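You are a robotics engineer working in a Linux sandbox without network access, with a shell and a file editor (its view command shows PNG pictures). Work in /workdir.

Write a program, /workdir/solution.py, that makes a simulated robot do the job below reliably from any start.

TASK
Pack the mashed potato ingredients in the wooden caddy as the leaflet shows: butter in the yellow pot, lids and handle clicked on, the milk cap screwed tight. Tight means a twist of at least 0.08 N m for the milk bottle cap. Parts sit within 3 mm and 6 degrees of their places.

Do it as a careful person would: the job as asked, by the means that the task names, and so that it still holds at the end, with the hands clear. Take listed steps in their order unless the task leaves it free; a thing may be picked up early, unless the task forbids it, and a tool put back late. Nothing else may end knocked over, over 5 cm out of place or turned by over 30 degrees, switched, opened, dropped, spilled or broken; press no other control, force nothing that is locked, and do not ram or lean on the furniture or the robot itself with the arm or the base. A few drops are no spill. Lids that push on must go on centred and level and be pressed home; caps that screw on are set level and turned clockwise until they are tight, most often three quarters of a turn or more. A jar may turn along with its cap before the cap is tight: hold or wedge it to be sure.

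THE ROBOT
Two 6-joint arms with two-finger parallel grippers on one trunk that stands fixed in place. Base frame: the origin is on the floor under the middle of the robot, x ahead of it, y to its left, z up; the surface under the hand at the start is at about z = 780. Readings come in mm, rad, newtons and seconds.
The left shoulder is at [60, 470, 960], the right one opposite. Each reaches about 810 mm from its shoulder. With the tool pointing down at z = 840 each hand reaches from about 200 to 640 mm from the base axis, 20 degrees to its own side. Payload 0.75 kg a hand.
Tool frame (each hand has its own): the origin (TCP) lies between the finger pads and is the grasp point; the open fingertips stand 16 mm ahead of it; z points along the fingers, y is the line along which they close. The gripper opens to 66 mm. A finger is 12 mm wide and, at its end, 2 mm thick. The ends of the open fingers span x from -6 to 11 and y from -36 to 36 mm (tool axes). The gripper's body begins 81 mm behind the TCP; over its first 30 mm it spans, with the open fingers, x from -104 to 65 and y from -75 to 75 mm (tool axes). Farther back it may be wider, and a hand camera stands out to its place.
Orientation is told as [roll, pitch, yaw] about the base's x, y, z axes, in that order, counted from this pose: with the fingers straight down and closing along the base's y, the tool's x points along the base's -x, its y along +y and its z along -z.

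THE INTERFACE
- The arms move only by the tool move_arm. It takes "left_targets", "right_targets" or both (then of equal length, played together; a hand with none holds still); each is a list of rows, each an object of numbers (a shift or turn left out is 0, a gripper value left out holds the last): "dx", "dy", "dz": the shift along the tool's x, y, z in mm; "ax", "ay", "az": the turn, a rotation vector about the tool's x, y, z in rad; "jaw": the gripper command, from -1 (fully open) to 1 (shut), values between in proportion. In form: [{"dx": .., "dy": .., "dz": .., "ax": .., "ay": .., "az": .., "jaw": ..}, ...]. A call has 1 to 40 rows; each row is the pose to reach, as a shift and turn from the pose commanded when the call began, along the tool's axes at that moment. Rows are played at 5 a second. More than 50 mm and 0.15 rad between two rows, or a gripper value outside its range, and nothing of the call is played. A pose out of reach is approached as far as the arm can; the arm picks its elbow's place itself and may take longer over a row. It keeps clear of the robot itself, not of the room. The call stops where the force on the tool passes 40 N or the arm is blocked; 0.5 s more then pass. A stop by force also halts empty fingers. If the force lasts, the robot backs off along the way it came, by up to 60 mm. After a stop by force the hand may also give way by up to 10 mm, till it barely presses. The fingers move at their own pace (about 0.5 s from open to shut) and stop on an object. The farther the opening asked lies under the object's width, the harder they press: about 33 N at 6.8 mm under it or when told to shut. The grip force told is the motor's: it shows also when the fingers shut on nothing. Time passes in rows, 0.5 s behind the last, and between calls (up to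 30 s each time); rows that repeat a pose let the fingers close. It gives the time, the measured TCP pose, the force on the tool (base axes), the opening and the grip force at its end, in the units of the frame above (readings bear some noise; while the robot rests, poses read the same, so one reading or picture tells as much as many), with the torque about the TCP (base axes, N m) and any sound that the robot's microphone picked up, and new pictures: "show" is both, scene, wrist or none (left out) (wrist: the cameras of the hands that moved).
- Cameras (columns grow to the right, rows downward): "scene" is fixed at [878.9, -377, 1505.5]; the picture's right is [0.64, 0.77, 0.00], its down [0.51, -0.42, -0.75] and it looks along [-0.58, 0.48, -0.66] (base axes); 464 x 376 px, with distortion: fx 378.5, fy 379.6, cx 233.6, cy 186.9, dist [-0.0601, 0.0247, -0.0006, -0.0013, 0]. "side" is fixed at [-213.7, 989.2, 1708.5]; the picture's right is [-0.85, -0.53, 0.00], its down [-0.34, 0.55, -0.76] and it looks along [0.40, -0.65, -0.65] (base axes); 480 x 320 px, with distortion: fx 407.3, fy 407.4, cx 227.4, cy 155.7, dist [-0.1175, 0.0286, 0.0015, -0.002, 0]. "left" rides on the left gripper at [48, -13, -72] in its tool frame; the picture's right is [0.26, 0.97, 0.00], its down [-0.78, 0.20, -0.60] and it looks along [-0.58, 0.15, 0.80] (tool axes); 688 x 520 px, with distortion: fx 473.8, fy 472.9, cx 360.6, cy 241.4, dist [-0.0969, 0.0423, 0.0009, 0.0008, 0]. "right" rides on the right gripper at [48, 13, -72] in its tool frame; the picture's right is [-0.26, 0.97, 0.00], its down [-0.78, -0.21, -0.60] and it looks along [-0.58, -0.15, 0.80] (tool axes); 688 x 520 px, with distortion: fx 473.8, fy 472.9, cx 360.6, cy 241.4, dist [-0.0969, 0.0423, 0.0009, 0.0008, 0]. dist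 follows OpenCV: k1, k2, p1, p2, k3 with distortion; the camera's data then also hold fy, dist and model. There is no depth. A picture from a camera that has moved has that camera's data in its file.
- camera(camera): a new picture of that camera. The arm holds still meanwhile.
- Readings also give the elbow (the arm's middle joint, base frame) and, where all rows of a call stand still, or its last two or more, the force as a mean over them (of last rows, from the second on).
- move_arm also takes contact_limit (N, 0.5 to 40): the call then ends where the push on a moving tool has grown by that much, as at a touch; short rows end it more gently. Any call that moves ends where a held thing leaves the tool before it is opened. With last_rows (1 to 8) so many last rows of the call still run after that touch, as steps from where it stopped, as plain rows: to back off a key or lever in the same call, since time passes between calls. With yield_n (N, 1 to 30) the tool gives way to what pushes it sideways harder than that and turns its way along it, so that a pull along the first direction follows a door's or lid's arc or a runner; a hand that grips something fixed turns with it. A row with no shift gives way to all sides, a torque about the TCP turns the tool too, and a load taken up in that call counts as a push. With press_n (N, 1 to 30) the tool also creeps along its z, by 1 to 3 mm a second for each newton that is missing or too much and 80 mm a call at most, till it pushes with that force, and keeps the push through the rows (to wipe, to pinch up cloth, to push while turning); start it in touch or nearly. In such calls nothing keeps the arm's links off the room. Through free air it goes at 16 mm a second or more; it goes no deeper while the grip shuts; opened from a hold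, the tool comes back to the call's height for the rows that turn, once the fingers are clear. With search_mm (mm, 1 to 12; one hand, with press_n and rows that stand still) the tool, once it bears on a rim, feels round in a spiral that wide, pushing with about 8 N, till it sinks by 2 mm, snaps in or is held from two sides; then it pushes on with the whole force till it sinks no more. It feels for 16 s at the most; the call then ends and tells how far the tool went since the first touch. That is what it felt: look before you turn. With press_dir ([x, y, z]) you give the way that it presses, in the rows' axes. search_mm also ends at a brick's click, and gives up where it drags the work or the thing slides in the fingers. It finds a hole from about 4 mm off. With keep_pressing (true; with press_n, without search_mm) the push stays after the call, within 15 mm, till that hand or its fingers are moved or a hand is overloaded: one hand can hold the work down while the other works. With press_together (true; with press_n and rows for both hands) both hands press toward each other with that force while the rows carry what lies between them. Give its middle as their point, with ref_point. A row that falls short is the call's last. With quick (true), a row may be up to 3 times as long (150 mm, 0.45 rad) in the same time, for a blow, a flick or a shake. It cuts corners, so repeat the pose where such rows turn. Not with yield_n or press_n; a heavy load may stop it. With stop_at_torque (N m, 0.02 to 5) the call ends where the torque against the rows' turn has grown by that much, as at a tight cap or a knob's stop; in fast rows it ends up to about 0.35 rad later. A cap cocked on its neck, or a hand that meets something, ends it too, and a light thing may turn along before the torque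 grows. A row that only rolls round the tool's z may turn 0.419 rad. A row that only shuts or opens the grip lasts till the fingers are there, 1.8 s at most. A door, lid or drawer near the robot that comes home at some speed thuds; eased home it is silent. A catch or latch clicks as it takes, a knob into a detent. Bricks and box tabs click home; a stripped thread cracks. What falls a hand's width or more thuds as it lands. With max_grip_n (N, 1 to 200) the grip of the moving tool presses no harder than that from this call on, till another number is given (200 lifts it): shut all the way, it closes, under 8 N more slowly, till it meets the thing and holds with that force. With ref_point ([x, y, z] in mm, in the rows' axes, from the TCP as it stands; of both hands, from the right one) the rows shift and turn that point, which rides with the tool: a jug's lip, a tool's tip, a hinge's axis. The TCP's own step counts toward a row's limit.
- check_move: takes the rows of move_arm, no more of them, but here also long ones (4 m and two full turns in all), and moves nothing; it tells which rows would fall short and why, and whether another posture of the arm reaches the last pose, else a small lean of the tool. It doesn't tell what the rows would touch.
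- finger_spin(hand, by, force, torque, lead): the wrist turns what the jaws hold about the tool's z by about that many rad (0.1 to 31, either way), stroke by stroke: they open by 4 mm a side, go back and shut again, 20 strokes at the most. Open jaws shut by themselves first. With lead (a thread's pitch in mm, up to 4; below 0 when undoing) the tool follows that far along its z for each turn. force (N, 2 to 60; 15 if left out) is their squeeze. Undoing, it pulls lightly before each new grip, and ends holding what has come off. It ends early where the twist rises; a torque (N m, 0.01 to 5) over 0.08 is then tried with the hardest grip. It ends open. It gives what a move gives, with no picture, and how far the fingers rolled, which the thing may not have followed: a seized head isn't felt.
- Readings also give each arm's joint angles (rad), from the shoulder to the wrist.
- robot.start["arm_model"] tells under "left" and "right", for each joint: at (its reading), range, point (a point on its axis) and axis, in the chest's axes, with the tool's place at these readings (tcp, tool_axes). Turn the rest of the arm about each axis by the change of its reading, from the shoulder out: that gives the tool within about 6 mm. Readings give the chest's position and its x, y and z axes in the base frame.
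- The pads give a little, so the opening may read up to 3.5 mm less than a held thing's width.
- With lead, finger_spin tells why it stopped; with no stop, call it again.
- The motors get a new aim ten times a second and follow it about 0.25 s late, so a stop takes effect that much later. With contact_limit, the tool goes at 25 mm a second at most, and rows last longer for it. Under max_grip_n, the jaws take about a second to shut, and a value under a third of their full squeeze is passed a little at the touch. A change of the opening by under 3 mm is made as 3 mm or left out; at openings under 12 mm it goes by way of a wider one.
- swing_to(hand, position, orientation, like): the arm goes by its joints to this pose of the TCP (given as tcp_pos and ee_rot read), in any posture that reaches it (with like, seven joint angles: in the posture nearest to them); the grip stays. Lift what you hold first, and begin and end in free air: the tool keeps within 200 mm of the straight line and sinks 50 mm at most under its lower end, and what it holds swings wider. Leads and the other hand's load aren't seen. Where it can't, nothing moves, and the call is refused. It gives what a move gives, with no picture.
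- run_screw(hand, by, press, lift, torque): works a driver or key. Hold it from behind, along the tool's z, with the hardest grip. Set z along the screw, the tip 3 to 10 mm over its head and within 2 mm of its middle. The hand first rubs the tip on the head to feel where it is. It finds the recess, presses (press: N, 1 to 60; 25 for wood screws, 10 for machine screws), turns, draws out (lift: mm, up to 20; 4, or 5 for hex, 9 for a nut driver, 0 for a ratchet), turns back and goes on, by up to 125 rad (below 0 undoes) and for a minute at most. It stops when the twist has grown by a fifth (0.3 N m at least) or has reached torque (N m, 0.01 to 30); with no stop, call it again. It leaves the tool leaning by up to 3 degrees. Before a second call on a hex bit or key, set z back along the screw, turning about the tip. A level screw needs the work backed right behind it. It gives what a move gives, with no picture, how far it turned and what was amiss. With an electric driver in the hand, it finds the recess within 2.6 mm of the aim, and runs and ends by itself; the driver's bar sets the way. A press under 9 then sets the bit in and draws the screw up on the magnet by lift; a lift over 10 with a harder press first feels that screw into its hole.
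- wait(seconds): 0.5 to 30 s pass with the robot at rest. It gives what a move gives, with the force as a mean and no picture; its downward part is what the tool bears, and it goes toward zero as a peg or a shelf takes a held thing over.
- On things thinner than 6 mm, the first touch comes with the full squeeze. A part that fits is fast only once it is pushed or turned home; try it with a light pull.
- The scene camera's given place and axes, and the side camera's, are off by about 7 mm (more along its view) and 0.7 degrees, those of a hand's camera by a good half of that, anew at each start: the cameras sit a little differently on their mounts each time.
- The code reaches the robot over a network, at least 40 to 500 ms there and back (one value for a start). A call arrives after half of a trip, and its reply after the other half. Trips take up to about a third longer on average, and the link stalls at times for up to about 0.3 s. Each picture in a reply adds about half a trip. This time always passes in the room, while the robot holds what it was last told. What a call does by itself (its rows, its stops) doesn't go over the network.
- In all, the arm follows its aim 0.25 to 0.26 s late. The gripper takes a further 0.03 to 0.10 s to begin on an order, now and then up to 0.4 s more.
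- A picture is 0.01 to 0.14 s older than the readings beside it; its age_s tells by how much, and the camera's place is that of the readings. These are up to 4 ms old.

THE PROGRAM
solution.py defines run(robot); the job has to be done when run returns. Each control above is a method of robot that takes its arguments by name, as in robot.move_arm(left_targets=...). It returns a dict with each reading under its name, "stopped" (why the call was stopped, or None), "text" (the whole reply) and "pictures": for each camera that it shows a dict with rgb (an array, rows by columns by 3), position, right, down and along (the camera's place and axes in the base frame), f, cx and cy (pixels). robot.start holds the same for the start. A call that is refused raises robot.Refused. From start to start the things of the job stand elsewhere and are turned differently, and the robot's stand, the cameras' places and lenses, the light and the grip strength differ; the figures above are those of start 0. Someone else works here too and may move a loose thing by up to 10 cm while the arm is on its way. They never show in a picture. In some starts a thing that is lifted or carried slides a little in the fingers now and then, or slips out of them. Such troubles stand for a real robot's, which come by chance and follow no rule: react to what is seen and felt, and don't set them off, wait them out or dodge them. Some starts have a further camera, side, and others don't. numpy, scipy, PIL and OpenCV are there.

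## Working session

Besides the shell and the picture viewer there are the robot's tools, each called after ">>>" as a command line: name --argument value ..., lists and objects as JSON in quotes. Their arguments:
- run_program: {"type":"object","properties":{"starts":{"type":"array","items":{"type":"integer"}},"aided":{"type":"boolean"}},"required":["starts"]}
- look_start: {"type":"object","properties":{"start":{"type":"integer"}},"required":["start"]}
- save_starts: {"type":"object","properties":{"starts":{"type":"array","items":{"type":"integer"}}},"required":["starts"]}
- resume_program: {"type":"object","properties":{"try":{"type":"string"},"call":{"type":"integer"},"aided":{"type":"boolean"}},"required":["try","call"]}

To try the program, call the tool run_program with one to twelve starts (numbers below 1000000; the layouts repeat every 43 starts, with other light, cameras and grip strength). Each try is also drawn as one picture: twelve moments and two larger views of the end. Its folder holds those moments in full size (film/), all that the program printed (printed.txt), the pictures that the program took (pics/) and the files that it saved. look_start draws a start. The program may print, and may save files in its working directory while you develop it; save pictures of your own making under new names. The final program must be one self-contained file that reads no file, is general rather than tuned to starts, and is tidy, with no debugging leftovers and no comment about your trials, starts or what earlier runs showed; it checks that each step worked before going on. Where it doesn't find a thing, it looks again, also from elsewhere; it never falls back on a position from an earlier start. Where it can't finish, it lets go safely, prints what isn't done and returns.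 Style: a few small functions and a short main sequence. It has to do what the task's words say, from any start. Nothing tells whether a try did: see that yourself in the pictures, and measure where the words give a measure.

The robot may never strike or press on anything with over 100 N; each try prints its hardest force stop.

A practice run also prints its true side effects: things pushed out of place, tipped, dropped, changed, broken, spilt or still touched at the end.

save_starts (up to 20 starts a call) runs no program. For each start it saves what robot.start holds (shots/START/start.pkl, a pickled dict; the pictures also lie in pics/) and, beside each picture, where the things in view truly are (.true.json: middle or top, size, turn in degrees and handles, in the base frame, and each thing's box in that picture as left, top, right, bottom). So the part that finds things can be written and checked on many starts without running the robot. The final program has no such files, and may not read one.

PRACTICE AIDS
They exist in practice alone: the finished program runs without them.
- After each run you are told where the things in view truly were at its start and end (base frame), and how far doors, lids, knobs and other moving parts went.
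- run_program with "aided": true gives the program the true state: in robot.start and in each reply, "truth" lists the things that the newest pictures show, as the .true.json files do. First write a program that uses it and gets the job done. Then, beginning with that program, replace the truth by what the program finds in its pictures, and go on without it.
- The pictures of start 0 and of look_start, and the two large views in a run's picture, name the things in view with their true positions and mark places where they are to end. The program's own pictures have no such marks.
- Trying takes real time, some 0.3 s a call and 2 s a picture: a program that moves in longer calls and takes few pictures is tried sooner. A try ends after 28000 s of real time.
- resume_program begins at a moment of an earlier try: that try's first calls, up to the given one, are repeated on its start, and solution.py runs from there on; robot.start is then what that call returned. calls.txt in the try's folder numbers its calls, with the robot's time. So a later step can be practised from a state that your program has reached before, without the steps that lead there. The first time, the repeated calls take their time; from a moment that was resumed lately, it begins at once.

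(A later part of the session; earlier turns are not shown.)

```bash
cd /workdir && cat src/e_find.py src/f_move.py src/g_survey.py
```

```text
# ---------------------------------------------------------------- finding the caddy

def climb(scores, start, doubt, rounds=7, tries=150, seed=0):
    """The pose near start that scores best, by sampling ever more narrowly from a Gaussian."""
    random, root = np.random.default_rng(seed), np.linalg.cholesky(doubt)
    middle, width = np.zeros(6), np.full(6, 1.3)
    for _ in range(rounds):
        draws = middle + width * random.normal(size=(tries, 6))
        costs = 0.002 * (draws ** 2).sum(1) - scores(start @ np.array([from_twist(root @ z) for z in draws]))
        elite = draws[np.argsort(costs)[:tries // 8]]
        middle, width = elite.mean(0), 0.7 * elite.std(0) + 0.3 * width
    return start @ from_twist(root @ middle)


def caddy_scores(view, poses):
    """How well each pose of the caddy puts red-brown inside its outline and pale wood around it."""
    clear = view.clear()
    red = (np.clip(view.tints[..., 0], 0.2, 0.6) - 0.4) * 5 * clear
    pale = np.clip(-6 * view.tints[..., 1], 0, 1) * np.maximum(-red, 0) - np.maximum(red, 0)
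    inner = np.vstack(frame((-76, 76), (-113, 113), WALL_TOP, 10) + frame((-45, 45), (-80, 80), WALL_TOP, 16))[:, :3]
    outer = np.vstack(frame((-86, 86), (-123, 123), 0, 10) + frame((-84, 84), (-121, 121), WALL_TOP, 10))[:, :3]
    body, scores = block((-81, 81), (-118, 118), (-1, WALL_TOP + 1)), []
    for T in inverse(view.pose) @ poses:
        around = outer[~body.hides(inverse(T)[:3, 3], outer)]
        scores.append(view.sample(red, apply(T, inner)).mean() + view.sample(pale, apply(T, around)).mean())
    return np.array(scores) / 2


def fit_mount(arm, views):
    """Finds how the camera sits on the hand from the fingers in its pictures."""
    for view in views:
        view.pose = arm.mount
    shape, doubt = finger_shape(views[0].gap), in_outer_frame(arm.mount, spread(2.5, 2.5, 5, 0.008, 0.008, 0.008))
    starts = [pose(arm.mount[:3, :3] @ c) for c in corners((-3, 0, 3), (-3, 0, 3), (0,))]
    fits = [Fit(shape, T, doubt, views, widths=(14, 8, 4, 2, 1, 1), hidden=False) for T in starts]
    best = max(fits, key=lambda fit: fit.quality)
    arm.mount = inverse(best.pose) @ arm.mount
    for view in views:
        view.mount, view.pose = arm.mount, arm.tool @ arm.mount
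    arm.mq = best.quality  # dev
    return best.quality > 0.4


def locate(arm, view, bodies, tries=1):
    """Corrects the view's pose by the edges of the caddy and board, and lets the arm learn from it."""
    doubt = arm.camera_doubt()
    fits = [Fit(SCENE, np.eye(4), doubt, [view], bodies, (3, 2, 1))]
    if np.trace(in_outer_frame(inverse(pose(view.pose[:3, 3] + 300 * view.pose[:3, 2])), doubt)[:3, :3]) > 12:
        for seed in range(tries):
            start = climb(partial(caddy_scores, view), np.eye(4), doubt, seed=seed)
            fits.append(Fit(SCENE, np.eye(4), doubt, [view], bodies, (10, 8, 6, 4, 3, 2, 1, 1), start))
    fit = max(fits, key=lambda fit: fit.quality)
    view.quality = fit.quality, fit.count, [round(f.quality, 2) for f in fits]  # dev
    if fit.quality < 0.56 or fit.count < 40:
        return False
    view.pose = inverse(fit.pose) @ view.pose
    arm.learn(view.pose, fit.knowledge)
    return True


def search_caddy(view, reach=1.0, lids=()):
    """The caddy's rough pose in the frame of the view's pose; it is sought over that share of the table, also by its lids."""
    def scores(poses):
        own, total = inverse(view.pose) @ poses, caddy_scores(view, poses)
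        for lid, point in product(lids, circle(20, 12, 3)[:, :3]):
            place = apply(lid.seat.place @ lid.place, point)
            total = total + view.sample(view.likeness(lid.colour), own[:, :3, :3] @ place + own[:, :3, 3]) / 12
        return total

    spots = product(np.arange(-208 * reach, 209 * reach, 16), np.arange(-256 * reach, 257 * reach, 16), (-0.2, 0, 0.2))
    poses = np.array([pose([x, y, 0], turn(yaw * Z)) for x, y, yaw in spots])
    return climb(scores, poses[scores(poses).argmax()], spread(8, 8, 3, 1e-4, 1e-4, 0.1), 4, 80)


def camera_pose(arm, target, distance, heading, dip):
    """The tool's pose at which the camera looks at target from that far, along a heading and so far below level."""
    along = turn(heading * Z) @ turn(dip * Y) @ X
    right = turn(heading * Z) @ Y
    camera = pose(target - distance * along, np.array([right, np.cross(along, right), along]).T)
    return camera @ pose(axes=turn(-0.13 * X)) @ inverse(arm.mount)


# ---------------------------------------------------------------- finding the parts

def marks(part):
    """Samples of a round part that faces the camera with its x: rows of point, normal and tangent, by colour."""
    found = {"edge": []}
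    for r0, z0, r1, z1, colour in part.paint:
        angles = np.arange(0, 6, np.pi / 3) if z0 == z1 else np.linspace(-0.9, 0.9, 4)
        for (r, z), angle in product(((r0, z0), (r1, z1)), angles):
            out = turn(angle * Z) @ X
            found.setdefault(colour, []).append([r * out + z * Z, unit((z1 - z0) * out + (r0 - r1) * Z), 0 * Z])
    for (r, z), angle in product(part.rims, np.arange(0, 6, np.pi / 6)):
        out, end = turn(angle * Z) @ X, float(z > part.height - 1) - float(z < 3)
        found["edge"].append([r * out + z * Z, out + end * Z, np.cross(Z, out)])
    radius, top = part.profile[1]
    for z, side in product(np.arange(6, top, 10), (1, -1)):
        found["edge"].append([[0, side * radius, z], X, Z])
    return {colour: np.array(rows, float) for colour, rows in found.items()}


def part_scores(part, views, poses):
    """How well the colours and edges in the views bear out each pose of a round part, from 0 to 1."""
    samples = marks(part)
    sums = {colour: np.zeros((2, len(poses))) for colour in samples}
    for view in views:
        own = (inverse(view.pose) @ poses).astype(np.float32)
        chosen = view.frames(own[:, :3, 3] + own[:, :3, 2] * part.height / 2)
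        feet, axes = own[chosen, :3, 3], own[chosen, :3, 2]
        across = unit(np.cross(feet, axes))
        R = np.stack([np.cross(across, axes), across, axes], axis=1)
        for colour, rows in samples.items():
            points, normals, tangents = (rows[:, k].astype(np.float32) @ R for k in range(3))
            points += feet[:, None]
            facing = (unit(points) * normals).sum(-1) < (0.25 * (colour == "edge") - 0.1)
            values, seen = view.evidence(colour, points, tangents)
            sums[colour][:, chosen] += (values * seen * facing).sum(1), (seen * facing).sum(1)
    means = [total / (count + 0.3 * len(samples[colour])) for colour, (total, count) in sums.items()]
    return np.sqrt(means[0] * np.prod(means[1:], axis=0) ** (1 / len(means[1:])))


def ground(points):
    """The height of what lies under the points."""
    x, y = points[..., 0], points[..., 1]
    on_board = (x > BOARD_X[0]) & (x < BOARD_X[1]) & (np.abs(y) < BOARD_Y[1])
    return np.where((np.abs(x) < 72) & (np.abs(y) < 109), FLOOR, np.where(on_board, 0, TABLE))


def rests(part, ys, lying):
    """Poses in which a round part can rest between two values of y: upright, astride the board's edge, or lying."""
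    radius, found = part.profile[0][0], []

    def add(axes, feet):
        poses = np.tile(pose(axes=axes), (len(feet), 1, 1))
        poses[:, :3, 3] = feet
        found.append(poses[(feet[:, 1] > min(ys)) & (feet[:, 1] < max(ys))])

    step = 7 if lying else 4
    spots = np.dstack(np.meshgrid(np.arange(-170, 200, step), np.arange(min(ys), max(ys), step), 0)).reshape(-1, 3)
    spots = spots + np.outer(ground(spots), Z)
    if lying:
        for heading in np.arange(0, 6.2, np.pi / 9):
            axes = turn(heading * Z) @ turn(np.pi / 2 * Y)
            add(axes, spots + radius * Z - axes[:, 2] * part.height / 2)
        return np.vstack(found)
    add(np.eye(3), spots)
    if part.seat.packed and part.kind != "cube":
        add(np.eye(3), part.goal[:3, 3] + corners(range(-16, 17, 4), range(-16, 17, 4), [1.5]))
    for edge, over in product(frame(BOARD_X, BOARD_Y, 0, 4), np.arange(-0.1 * radius, radius, 3)):
        along = edge[0, 3:]
        axes = turn(np.arcsin(min(-TABLE / (radius + over), 0.7)) * along)
        add(axes, edge[:, :3] + over * axes @ np.cross(along, Z))
    return np.vstack(found)


def refit(part, guess, views, bodies, sideways):
    """The best fit of a part's edges near a guess."""
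    widths = (6, 4, 2, 1) if sideways > 2 else (3, 2, 1)
    spins = np.arange(0, 1.5, 0.26) if isinstance(part, Cube) else [0]
    fits = [Fit(part.shape, guess @ pose(axes=turn(spin * Z)), part.rest_doubt(guess, sideways), views, bodies, widths)
            for spin in spins]
    return max(fits, key=lambda fit: fit.quality)


def best_rest(part, views, bodies, ys, lying):
    """The score and pose of the best place for a part in the views."""
    poses = rests(part, ys, lying)
    scores = np.concatenate([part_scores(part, views, poses[k:k + 8000]) for k in range(0, len(poses), 8000)])
    middles, found = poses[:, :3, 3] + poses[:, :3, 2] * part.height / 2, []
    for _ in range(20):
        k = scores.argmax()
        if clearance(apply(poses[k], part.dots[part.dots[:, 2] > 1]), bodies) > -4:
            T = climb(partial(part_scores, part, views), poses[k], part.rest_doubt(poses[k], 2), 3, 64)
            fit = refit(part, T, views, bodies, 2)
            misses = sum(np.linalg.norm(place - fit.pose[:3, 3]) < 12 for place in part.missed)
            found.append((np.sqrt(part_scores(part, views, fit.pose[None])[0] * fit.quality) - 0.06 * misses, fit.pose))
        scores[(np.linalg.norm(middles - middles[k], axis=1) < 15) & (poses[:, :3, 2] @ poses[k, :3, 2] > 0.97)] = 0
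        if len(found) == 4:
            break
    return max(found, key=first, default=(0, None))


# ---------------------------------------------------------------- moving about

class Bench:
    """The two arms and the parts, as far as they are known."""

    def __init__(self, robot):
        self.robot, (self.caddy, *self.parts) = robot, kit()
        self.arms = [Arm(robot, "left"), Arm(robot, "right")]
        self.arms[0].other, self.arms[1].other = self.arms[::-1]

    def things(self, *ignored):
        """The parts that lie about, as (shape, pose) pairs."""
        held = [arm.held for arm in self.arms]
        return [part.body for part in [self.caddy, *self.parts] if part.pose is not None and part not in (*ignored, *held)]

    def obstacles(self, *ignored):
        return [(BOARD, np.eye(4)), (ROOM, np.eye(4))] + self.things(*ignored)


def cheapest(options, surcharge):
    """Of sorted (cost, option) pairs, the one that costs least with its surcharge."""
    best = np.inf, None
    for cost, option in options:
        if cost >= best[0]:
            break
        best = min(best, (cost + surcharge(option), option), key=first)
    return best


def choices(options, surcharge, apart):
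    """The cheapest of (cost, posture) pairs one after another, each that far (rad) from those before it."""
    options = sorted(options, key=first)
    while (q := cheapest(options, surcharge)[1]) is not None:
        yield q
        options = [option for option in options if np.abs(option[1] - q).max() > apart]


def raised(arm, q, height):
    """A posture above q with the tool at that height, drawn in towards the shoulder as far as reach demands."""
    T = arm.true(q)
    inward = unit((arm.base[:3, 3] - T[:3, 3]) * [1, 1, 0])
    for pull in (0, 15, 35, 60, 100, 150):
        above = arm.angles(shifted(T, max(height - T[2, 3], 0) * Z + pull * inward))
        if arm.room(above) >= min(arm.room(q) - 0.01, 0.05):
            return above
    return q


def tilt_of(arm, q):
    """How far (rad) the held part is from upright in that posture."""
    return angle_between((arm.true(q) @ arm.grasp)[:3, 2], Z) if arm.held else 0


def upright(arm, q, most):
    """The posture near q, with the wrist where it is, in which the held part leans by no more than that."""
    if tilt_of(arm, q) <= most:
        return q
    wrist, axis = arm.forearm(q)[:3, 3], unit(np.cross((arm.true(q) @ arm.grasp)[:3, 2], Z))
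    return arm.angles(pose(wrist, turn(axis * (tilt_of(arm, q) - most))) @ pose(-wrist) @ arm.true(q))


def route(bench, arm, goal):
    """Postures that lead up, across and down to the goal at the least height that keeps well clear, or None."""
    bodies, ends = bench.obstacles() + arm.other.bodies, (arm.joints, goal)
    gaps = lambda dots: np.array([clearance(dots, [body], 25) for body in bodies])
    least = np.minimum(np.minimum(*(gaps(arm.dots(q)) for q in ends)) - 2, 8)
    level = partial(upright, arm, most=max(tilt_of(arm, q) for q in ends) + 0.04)

    def leg(a, b, margin):
        way = list(map(level, arm.arc(a, b))) if np.abs(a - b).max() > 1e-3 else []
        halfway = [(p + q) / 2 for p, q in zip([a] + way, way)] if np.min(margin) < 15 else []
        order = way[len(way) // 2:] + way[:len(way) // 2] + halfway
        return way if all((gaps(arm.dots(q)) > margin).all() for q in order) else None

    def exits(end):
        for change in np.random.default_rng(0).normal(0, 0.2, (120, 6)):
            q = raised(arm, level(end + change), 120)
            if arm.room(q) > 0 and gaps(arm.dots(q)).min() > 20 and leg(end, q, least) is not None:
                yield q

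    lifts = [[raised(arm, q, height) for q in ends] for height in (-100, 80, 105, 130, 160, 200, 260, 330)]
    odd_ways = ((least, detour, pair) for pair in zip(*map(exits, ends)) for detour in (0, 1))
    for margin, detour, (out, back) in chain(product((20, 10, least), (0, 1), lifts), odd_ways):
        stops = [out, *[arm.home] * detour, back]
        legs = [(a, b, margin) for a, b in zip(stops, stops[1:])] + [(arm.joints, out, least), (back, goal, least)]
        ways = list(takewhile(lambda way: way is not None, (leg(*leg_ends) for leg_ends in legs)))
        if len(ways) == len(legs):
            return (ways[-2] + sum(ways[:-2], []) + ways[-1])[:-1] + [goal]
    return None


def travel(bench, arm, goal):
    way = route(bench, arm, goal) if np.abs(goal - arm.joints).max() > 0.01 else []
    if way is None:
        raise Trouble(f"the {arm.hand} hand finds no free way")
    arm.follow(way)


def park(bench, arm):
    if np.abs(arm.home - arm.joints).max() > 0.1:
        travel(bench, arm, arm.home)


def aim(bench, arm, target, distance, heading, dip=1.1, sights=np.zeros((0, 3)), covers=()):
    """Brings the camera near a wanted view of the target, where it sees the sights; headings count to the other side."""
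    bodies, view = bench.obstacles() + arm.other.bodies, copy(arm.view)

    def surcharge(q):
        if arm.room(q) < 0.02 or clearance(arm.dots(q), bodies) < 15:
            return np.inf
        view.pose = arm.true(q) @ arm.mount
        hidden = (~view.sees(sights, [*covers, *arm.other.bodies])).sum() / max(len(sights), 1)
        return 5 * hidden + (45 - clearance(arm.dots(q), arm.other.bodies, 45)) / 20

    changes = product(np.arange(-1.6, 1.7, 0.2), np.arange(-0.5, 0.31, 0.1), (0.9, 1, 1.15, 1.3, 1.5))
    options = [(abs(swing) + 1.5 * abs(nod) + 3 * abs(scale - 1),
                arm.angles(camera_pose(arm, np.array(target), distance * scale, swing - arm.side * heading, dip + nod)))
               for swing, nod, scale in changes]
    for q in islice(choices(options, surcharge, 0.3), 4):
        with suppress(Trouble):
            return travel(bench, arm, q)
    raise Trouble(f"the {arm.hand} hand cannot look at {np.round(target)}")


def caddy_guesses(bench, view):
    """Ever wider sets of poses at which to look for the caddy."""
    here = levelled(bench.caddy.pose, 0)
    yield [here]
    yield [shifted(here, by) for by in corners((-10, 0, 10), (-10, 0, 10), [0])]
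    if np.linalg.norm((view.pose - here)[:3, 3]) > 250:
        lids = [part for part in bench.parts if part.packed and part.kind == "lid"]
        yield [levelled(search_caddy(view, reach, lids), 0) for reach in (0.15, 0.3, 0.5)]


def track(bench, view, covers=()):
    """Follows the caddy, which slides when it is touched, and with it all that is packed; tells whether it is seen."""
    dividers = [part for part in bench.parts if part.packed and part.kind == "divider"]
    shape = sum((part.shape.moved(part.place) for part in dividers), CADDY)
    doubt, bodies = spread(3, 3, 1.5, 0.005, 0.005, 0.02), [*bench.things(bench.caddy, *dividers), *covers]
    for guesses in caddy_guesses(bench, view):
        fit = max((Search(shape, T, doubt, [view], bodies) for T in guesses), key=lambda fit: fit.quality)
        note(view, 'track', bench.caddy, fit)  # dev
        if fit.quality > 0.55 and fit.count > 40:
            move_caddy(bench, fit.pose)
            return True
    return False


def move_caddy(bench, T):
    change, bench.caddy.pose = T @ inverse(bench.caddy.pose), T
    for part in bench.parts:
        if part.packed:
            part.pose = change @ part.pose


def look(arm):
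    """A new picture, with what the hands hide in it."""
    view = arm.snap()
    view.covers = arm.other.bodies
    return view


def find_caddy(bench, arm):
    """Finds the camera's mount and the caddy, from one view after another until one fits."""
    views = [arm.view]
    for distance, heading in ((470, 0.9), (400, 0.6), (430, 1.1), (380, 0.2), (450, 0.7), (350, 0.9)):
        aim(bench, arm, (0, 0, 0), distance, heading)
        views.append(arm.snap())
        arm.base = inverse(search_caddy(views[-1])) @ arm.base
        if len(views) > 2 and fit_mount(arm, views) and locate(arm, views[-1], [], 3):
            return
    raise Trouble(f"the {arm.hand} camera does not find the caddy")


# ---------------------------------------------------------------- surveying the table

CLOSE_UPS = [((40, -40), 200, 0.9), ((20, 0), 200, 0.0), ((0, -20), 200, 1.7)]
SURVEY = [((0, 0), 340, 0.0), ((0, 20), 330, 1.5), ((0, 190), 370, 0.7), ((10, 320), 390, 1.5), ((-10, 440), 370, 1.3),
          ((-40, 420), 380, 0.0), ((-30, 230), 380, 0.0), ((60, 380), 370, 0.6)]
EASIEST_FIRST = ["lid", "pot", "cube", "bottle", "cap", "shaker", "top"]


def survey(bench, arm, stops):
    """Pictures of the arm's own side of the table; they calibrate the arm as long as nothing is packed."""
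    park(bench, arm.other)
    arm.set_jaws(OPEN)
    views = []
    for (x, y), distance, heading in stops:
        aim(bench, arm, (x, arm.side * y, 0), distance, heading, 1.15 if distance > 250 else 0.95)
        views.append(look(arm))
        if not any(part.packed for part in bench.parts):
            locate(arm, views[-1], bench.things(bench.caddy))
        views[-1].balance([bench.caddy.body])
    return views


def seek(bench, part, views, ys, enough):
    """Takes the likeliest place for a part between two values of y as its pose, if it scores enough."""
    for view in views:
        view.mask = view.clear(bench.things(part, bench.caddy, part.seat.packed and part.seat))
    bodies = bench.things(part) + [(BOARD, np.eye(4))]
    score, T = best_rest(part, views, bodies, ys, False)
    if score < 0.6 and part.height > 40:
        score, T = max((score, T), best_rest(part, views, bodies, ys, True), key=first)
    print('    seek', part.name, '%.2f' % score, T is not None and fmt([*T[:3, 3], np.degrees(np.arccos(T[2, 2]))]))  # dev
    part.pose = T if score > enough else None
    return score > enough


def find_parts(bench, arm):
    """Surveys one side of the table for the parts that belong there."""
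    views = survey(bench, arm, SURVEY)
    lost = [part for part in bench.parts if part.pose is None and part.side == arm.side]
    for part in sorted(lost, key=lambda part: (EASIEST_FIRST.index(part.kind), part.name)):
        seek(bench, part, views, (-20 * arm.side, 540 * arm.side), 0.4)


def find_again(bench, part):
    """Looks for a part round the place where it was last known to be, then on both sides of the table."""
    if not isinstance(part, Round):
        raise Trouble(f"the {part.name} is lost")
    for x, y, _ in part.missed[-1:]:
        arm = bench.arms[int(y < 0)]
        views = survey(bench, arm, [((x, abs(y)), 340, heading) for heading in (0, 0.75, 1.5)])
        if seek(bench, part, views, (y - 140, y + 140), 0.52):
            return
    for arm in bench.arms[::part.side]:
        if seek(bench, part, survey(bench, arm, SURVEY), (-120 * arm.side, 600 * arm.side), 0.42):
            return
    raise Trouble(f"the {part.name} is not to be seen")
```

```bash
cd /workdir && cat src/h_grip.py src/i_carry.py
```

```text
# ---------------------------------------------------------------- choosing a grip

Carry = namedtuple("Carry", "cost arm grip start end")


def reaches(arm, twins, grip, rise, turning=False):
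    """Pairs of a cost and one of a part's twin poses at which the arm can hold it by this grip, cheapest first."""
    found = []
    for twin in twins:
        tool = twin @ grip
        q = arm.angles(tool)
        others = [shifted(tool, rise * Z)] + [twin @ pose(axes=turn(spin * Z)) @ grip for spin in (0.5, -0.5) * turning]
        room = arm.room(q) > 0 and min(arm.room(q), *(arm.room(arm.angles(T)) for T in others))
        if room > 0:
            found.append((2 * (1 + tool[2, 2]) + 0.1 * q[3] ** 2 + 0.04 * q[5] ** 2 + 10 * max(0.35 - room, 0) ** 2, twin))
    return sorted(found, key=first)


def crowding(arm, part, T, grip, gap, bodies):
    """A cost for how near the hand comes to other things when it takes or leaves the part at T."""
    tool, fingers = T @ grip, finger_dots(round(min(gap, OPEN)))
    tools = [tool, tool @ pose(-20 * Z), tool @ pose(-45 * Z), shifted(tool, 20 * Z)]
    blades = np.vstack([apply(T, fingers) for T in tools])
    hand = np.vstack([apply(T, PALM_DOTS) for T in tools] + [apply(arm.forearm(arm.angles(tool)), FOREARM_DOTS)])
    if (blades[:, 2] - ground(blades)).min() < -0.5:
        return np.inf
    free = min(clearance(blades[blades[:, 2] > ground(blades) + 7], bodies, 7),
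               clearance(hand, bodies + [(part.shape, T)], 20) / 2 - 2)
    return 1.5 / free - 1.5 / 7 if free > 0.5 else np.inf


def stance(bench, arm, part, start, end):
    """The cheapest way for an arm to carry a part between two poses."""
    bodies = bench.obstacles(part, part.seat if part.kind == "cube" else None)
    options, best = [], Carry(np.inf, arm, None, start, end)
    starts = [(strain, spins(start @ lean, part.spin_steps[0])) for strain, lean in part.leans]
    for (cost, grip), (strain, twins) in product(part.grips(), starts):
        picks = reaches(arm, twins, grip, 25)
        drops = picks and reaches(arm, spins(end, part.spin_steps[1]), grip, part.depth + 15, part.kind == "cap")
        if drops:
            options.append((cost + strain + picks[0][0] + drops[0][0], cost + strain, grip, picks, drops))
    for bound, cost, grip, picks, drops in takewhile(lambda option: option[0] < best.cost, sorted(options, key=first)):
        pick = cheapest(picks, lambda T: crowding(arm, part, T, grip, part.width + 14, bodies))
        if cost + pick[0] + drops[0][0] < best.cost:
            drop = cheapest(drops, lambda T: crowding(arm, part, T, grip, part.width + part.opening, bodies))
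            best = min(best, Carry(cost + pick[0] + drop[0], arm, grip, pick[1], drop[1]), key=first)
    return best


def best_stance(bench, part, start, end):
    return min((stance(bench, arm, part, start, end) for arm in bench.arms), key=first)


def stretch(bench, *poses):
    """How far beyond its easy reach the better placed arm has to go for all these poses."""
    return max(min(max(np.linalg.norm((T - arm.base)[:2, 3]) for T in poses) for arm in bench.arms) - 560, 0)


def stations(bench, part, start, end, lying=False):
    """Free places on the board where a part can be put down on its way between two poses, the handiest first."""
    axes = [turn(spin * Z) for spin in (np.arange(4) * np.pi / 4 if part.kind == "divider" else [0])]
    if lying:
        axes = [turn(heading * Z) @ turn(-np.pi / 2 * Y) for heading in (0.7, -0.7)]
    bodies, found = bench.obstacles(part), []
    for x, y, R in product(range(-102, 160, 20), range(-400, 401, 25), axes):
        dots = apply(pose([x, y, 0], R), part.dots)
        if (ground(dots) == 0).all() and clearance(dots * [1, 1, 0] + 20 * Z, bodies, 19) > 13:
            found.append(pose([x, y, lying * part.width / 2], R))
    way = lambda A, B: np.hypot(stretch(bench, A, B), np.linalg.norm((A - B)[:2, 3]) / 6) ** 2
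    return sorted(found, key=lambda T: way(start, T) + way(T, end))


def plan(bench, part):
    """The next carry: straight to the part's place if that is handy, else to a station; tells which of the two."""
    direct = best_stance(bench, part, part.pose, part.goal)
    if direct.cost < 2.5 or part.kind == "handle":
        return direct, True
    relays = [(direct.cost - 1, direct, True)]
    for k, station in enumerate(stations(bench, part, part.pose, part.goal)[:60]):
        carry = best_stance(bench, part, part.pose, station)
        if carry.cost < min(relays, key=first)[0]:
            relays.append((carry.cost + best_stance(bench, part, station, part.goal).cost, carry, False))
        if min(relays, key=first)[0] < 1.5 + k / 10:
            break
    if min(relays, key=first)[0] == np.inf and part.pose[2, 2] < 0.3:
        turns = [best_stance(bench, part, part.pose, T) for T in stations(bench, part, part.pose, part.goal, True)[:12]]
        relays += [(carry.cost, carry, False) for carry in turns]
    return min(relays, key=first)[1:]


# ---------------------------------------------------------------- taking and leaving parts

def hovers(bench, arm, part, grip):
    """Postures over the part from which the open hand's camera sees it well."""
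    bodies, lead = bench.obstacles(), part.height - part.hold + 28
    options = [(abs(x) / 40 + abs(y) / 30 + abs(z) / 20, arm.angles(part.pose @ grip @ pose([15 + x, y, z - lead])))
               for x, y, z in corners((0, -15, 15, -30), (0, -20, 20), (0, -20, 12))]
    return choices(options, lambda q: 0 if arm.room(q) > 0 and clearance(arm.dots(q), bodies) > 4 else np.inf, 0.06)


def spot(bench, part, view):
    """Measures the pose of a resting part in a view; tells whether it is there."""
    doubt = part.rest_doubt(part.pose, 3) + spread(0, 0, 0.5 if part.packed else 1.5, 0, 0, 0)

    def search(guess):
        fit = Search(part.shape, guess, doubt, [view], bench.obstacles(part))
        agreement = np.exp(-np.sum((fit.pose - part.pose)[:2, 3] ** 2) / 32)
        return fit.quality * part.credit(view, fit.pose) + 0.15 * agreement - 3 / max(fit.count - 10, 1), fit

    merit, fit = search(part.pose)
    if merit < 0.7:
        merit, fit = max([(merit, fit), *map(search, part.pose @ part.strays)], key=first)
    note(view, 'spot', part, fit)  # dev
    if merit > 0.51:
        part.pose = fit.pose
    return merit > 0.51


def clasp(arm, part, grip):
    """Closes the hand on a part whose pose has just been measured; tells whether it holds the part."""
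    tool = part.pose @ grip
    before = tool @ pose(-(part.height - part.hold + 12) * Z)
    arm.reach(before, gap=part.width + 14)
    arm.trim(before, 1.5)
    arm.reach(tool, 4)
    arm.trim(tool, 1.2)
    arm.set_jaws(0, max_grip_n=part.squeeze)
    tell('grip', to_twist(inverse(tool) @ arm.tool), arm)  # dev
    if not fills(arm, part):
        withdraw(arm, part)
        part.missed.append(part.pose[:3, 3])
        return False
    grasp = inverse(arm.tool) @ part.pose
    centre = apply(grasp, apply(grip, PAD))
    square = np.cross(grasp[:3, :3] @ grip[:3, 1], Y) * (part.kind in ("divider", "cube"))
    arm.held, arm.grasp = part, pose(centre * [1, 0, 1], turn(square)) @ pose(-centre) @ grasp
    return True


def fills(arm, part):
    """Whether the fingers stand as they do on this part."""
    return part.width - 2.5 - 0.12 * part.width < arm.gap < part.width + 2.5


def take(bench, part, carry):
    """Looks at a part from close by and grips it; gives the arm that holds it."""
    arm, lean = carry.arm, inverse(part.pose) @ carry.start
    park(bench, arm.other)
    arm.set_jaws(OPEN)
    for q in islice(hovers(bench, arm, part, lean @ carry.grip), 2) if carry.cost < np.inf else ():
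        travel(bench, arm, q)
        view = look(arm)
        if (not part.packed or track(bench, view)) and spot(bench, part, view):
            part.pose, arm.heard = part.pose @ lean, ""
            if clasp(arm, part, carry.grip):
                return arm
            part.pose = part.pose @ inverse(lean)
    if isinstance(part, Round) and not part.packed:
        part.lose(part.pose)
    raise Trouble(f"the {part.name} is not where it was, or out of reach")


def withdraw(arm, part):
    arm.set_jaws(part.width + part.opening)
    arm.reach(arm.tool @ pose(-(part.height - part.hold + 20) * Z), 4)
    arm.set_jaws(OPEN)


def release(arm):
    part, arm.held = arm.held, None
    part.pose = arm.tool @ arm.grasp
    withdraw(arm, part)


def lift_to(bench, arm, end):
    """Lifts the held part clear and carries it to above a pose."""
    part = arm.held
    arm.reach(shifted(arm.tool, (20 if isinstance(part, Round) else 32) * Z), 4)
    travel(bench, arm, arm.angles(shifted(end, (part.depth + 15) * Z) @ inverse(arm.grasp)))


def set_down(arm, end):
    bring(arm, end, 8, 2.5)
    bring(arm, end, 0, step=2)
    arm.bear([arm.joints], -2 * Z)
    part = arm.held
    release(arm)
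    part.pose = end


def watch(bench, arm, views):
    """Measures in views of the hand at rest how the part sits in it, and where its seat is; tells whether it could."""
    part, guess, fits = arm.held, arm.tool @ arm.grasp, []
    for view in views:
        if not track(bench, view, [(part.shape, guess)]):
            return False
        view.pose = inverse(bench.caddy.pose) @ view.pose
    for view in views:
        view.pose = bench.caddy.pose @ view.pose
    doubt = in_outer_frame(inverse(arm.grasp) @ pose(PAD), spread(1.5, 0.5 if view is arm.view else 1, 2, 0.015, 0.04, 0.012))
    for scale, reach in ((1, 6), (2, 10), (4, 14)):
        fit = Search(part.shape, guess, doubt * scale ** 2 + part.swing, views, bench.things(), reach)
        for v in views: note(v, 'held' if v is view else None, part, fit, guess)  # dev
        fits += [(fit.quality - 0.01 * scale, fit.pose)] * int(fit.found)
        if fit.found and fit.quality > 0.7:
            break
    if fits:
        arm.grasp = inverse(arm.tool) @ max(fits, key=first)[1]
    view.covers.append((part.shape, arm.tool @ arm.grasp))
    return bool(fits) and (part.seat is bench.caddy or spot(bench, part.seat, view))


def vantages(bench, arm):
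    """Postures near the present one from which the hand's camera sees the caddy and the seat past the held part."""
    part, view, bodies = arm.held, copy(arm.view), bench.obstacles() + arm.other.bodies
    view.fingers = finger_shape(arm.gap)

    def surcharge(q):
        if arm.room(q) < 0 or clearance(arm.dots(q), bodies) < min(clearance(arm.dots(arm.joints), bodies), 8):
            return np.inf
        view.pose, covers = arm.true(q) @ arm.mount, [(part.shape, arm.true(q) @ arm.grasp)]
        counts = [len(view.shown(*thing.body, bench.things(thing) + covers)) for thing in (bench.caddy, part.seat)]
        return 3 * np.maximum(1 - np.divide(counts, (100, 55)), 0).sum()

    shifts = corners(range(-75, 76, 25), range(-75, 76, 25), (0, 25, 60))
    return choices([(np.linalg.norm(by) / 100, arm.angles(shifted(arm.tool, by))) for by in shifts], surcharge, 0.08)


def sight(bench, arm):
    """Measures the held part and its place with the hand's own camera; gives the place, turned as the part is."""
    start = arm.joints
    for q in islice(vantages(bench, arm), 3):
        travel(bench, arm, q)
        if watch(bench, arm, [look(arm)]):
            travel(bench, arm, start)
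            return facing(arm, arm.held.goal)
    raise Trouble(f"the {arm.held.name} or its place is not to be seen")


def facing(arm, place):
    """That place, upright and turned as the held part is."""
    return pose(place[:3, 3], levelled(arm.tool @ arm.grasp, 0)[:3, :3])


def bring(arm, goal, height, tolerance=np.inf, step=4):
    """Brings the held part to that height above a goal."""
    tool = shifted(goal, height * Z) @ inverse(arm.grasp)
    arm.reach(tool, step)
    arm.trim(tool, tolerance, tries=5 * (tolerance < np.inf))
    at('at %.0f' % height, arm, goal)  # dev


def rub(arm, place, start, end, wander):
    """Lowers the held part slowly while it wanders, so that it drops into the opening it meets."""
    tool = lambda numbers: place(*numbers) @ inverse(arm.grasp)
    arm.reach(tool(start), 3)
    arm.trim(tool(start), 1.5, 60, 2)
    arm.play([arm.angles(tool(numbers)) for numbers in start + SHARES * np.subtract(end, start) + wander])
```

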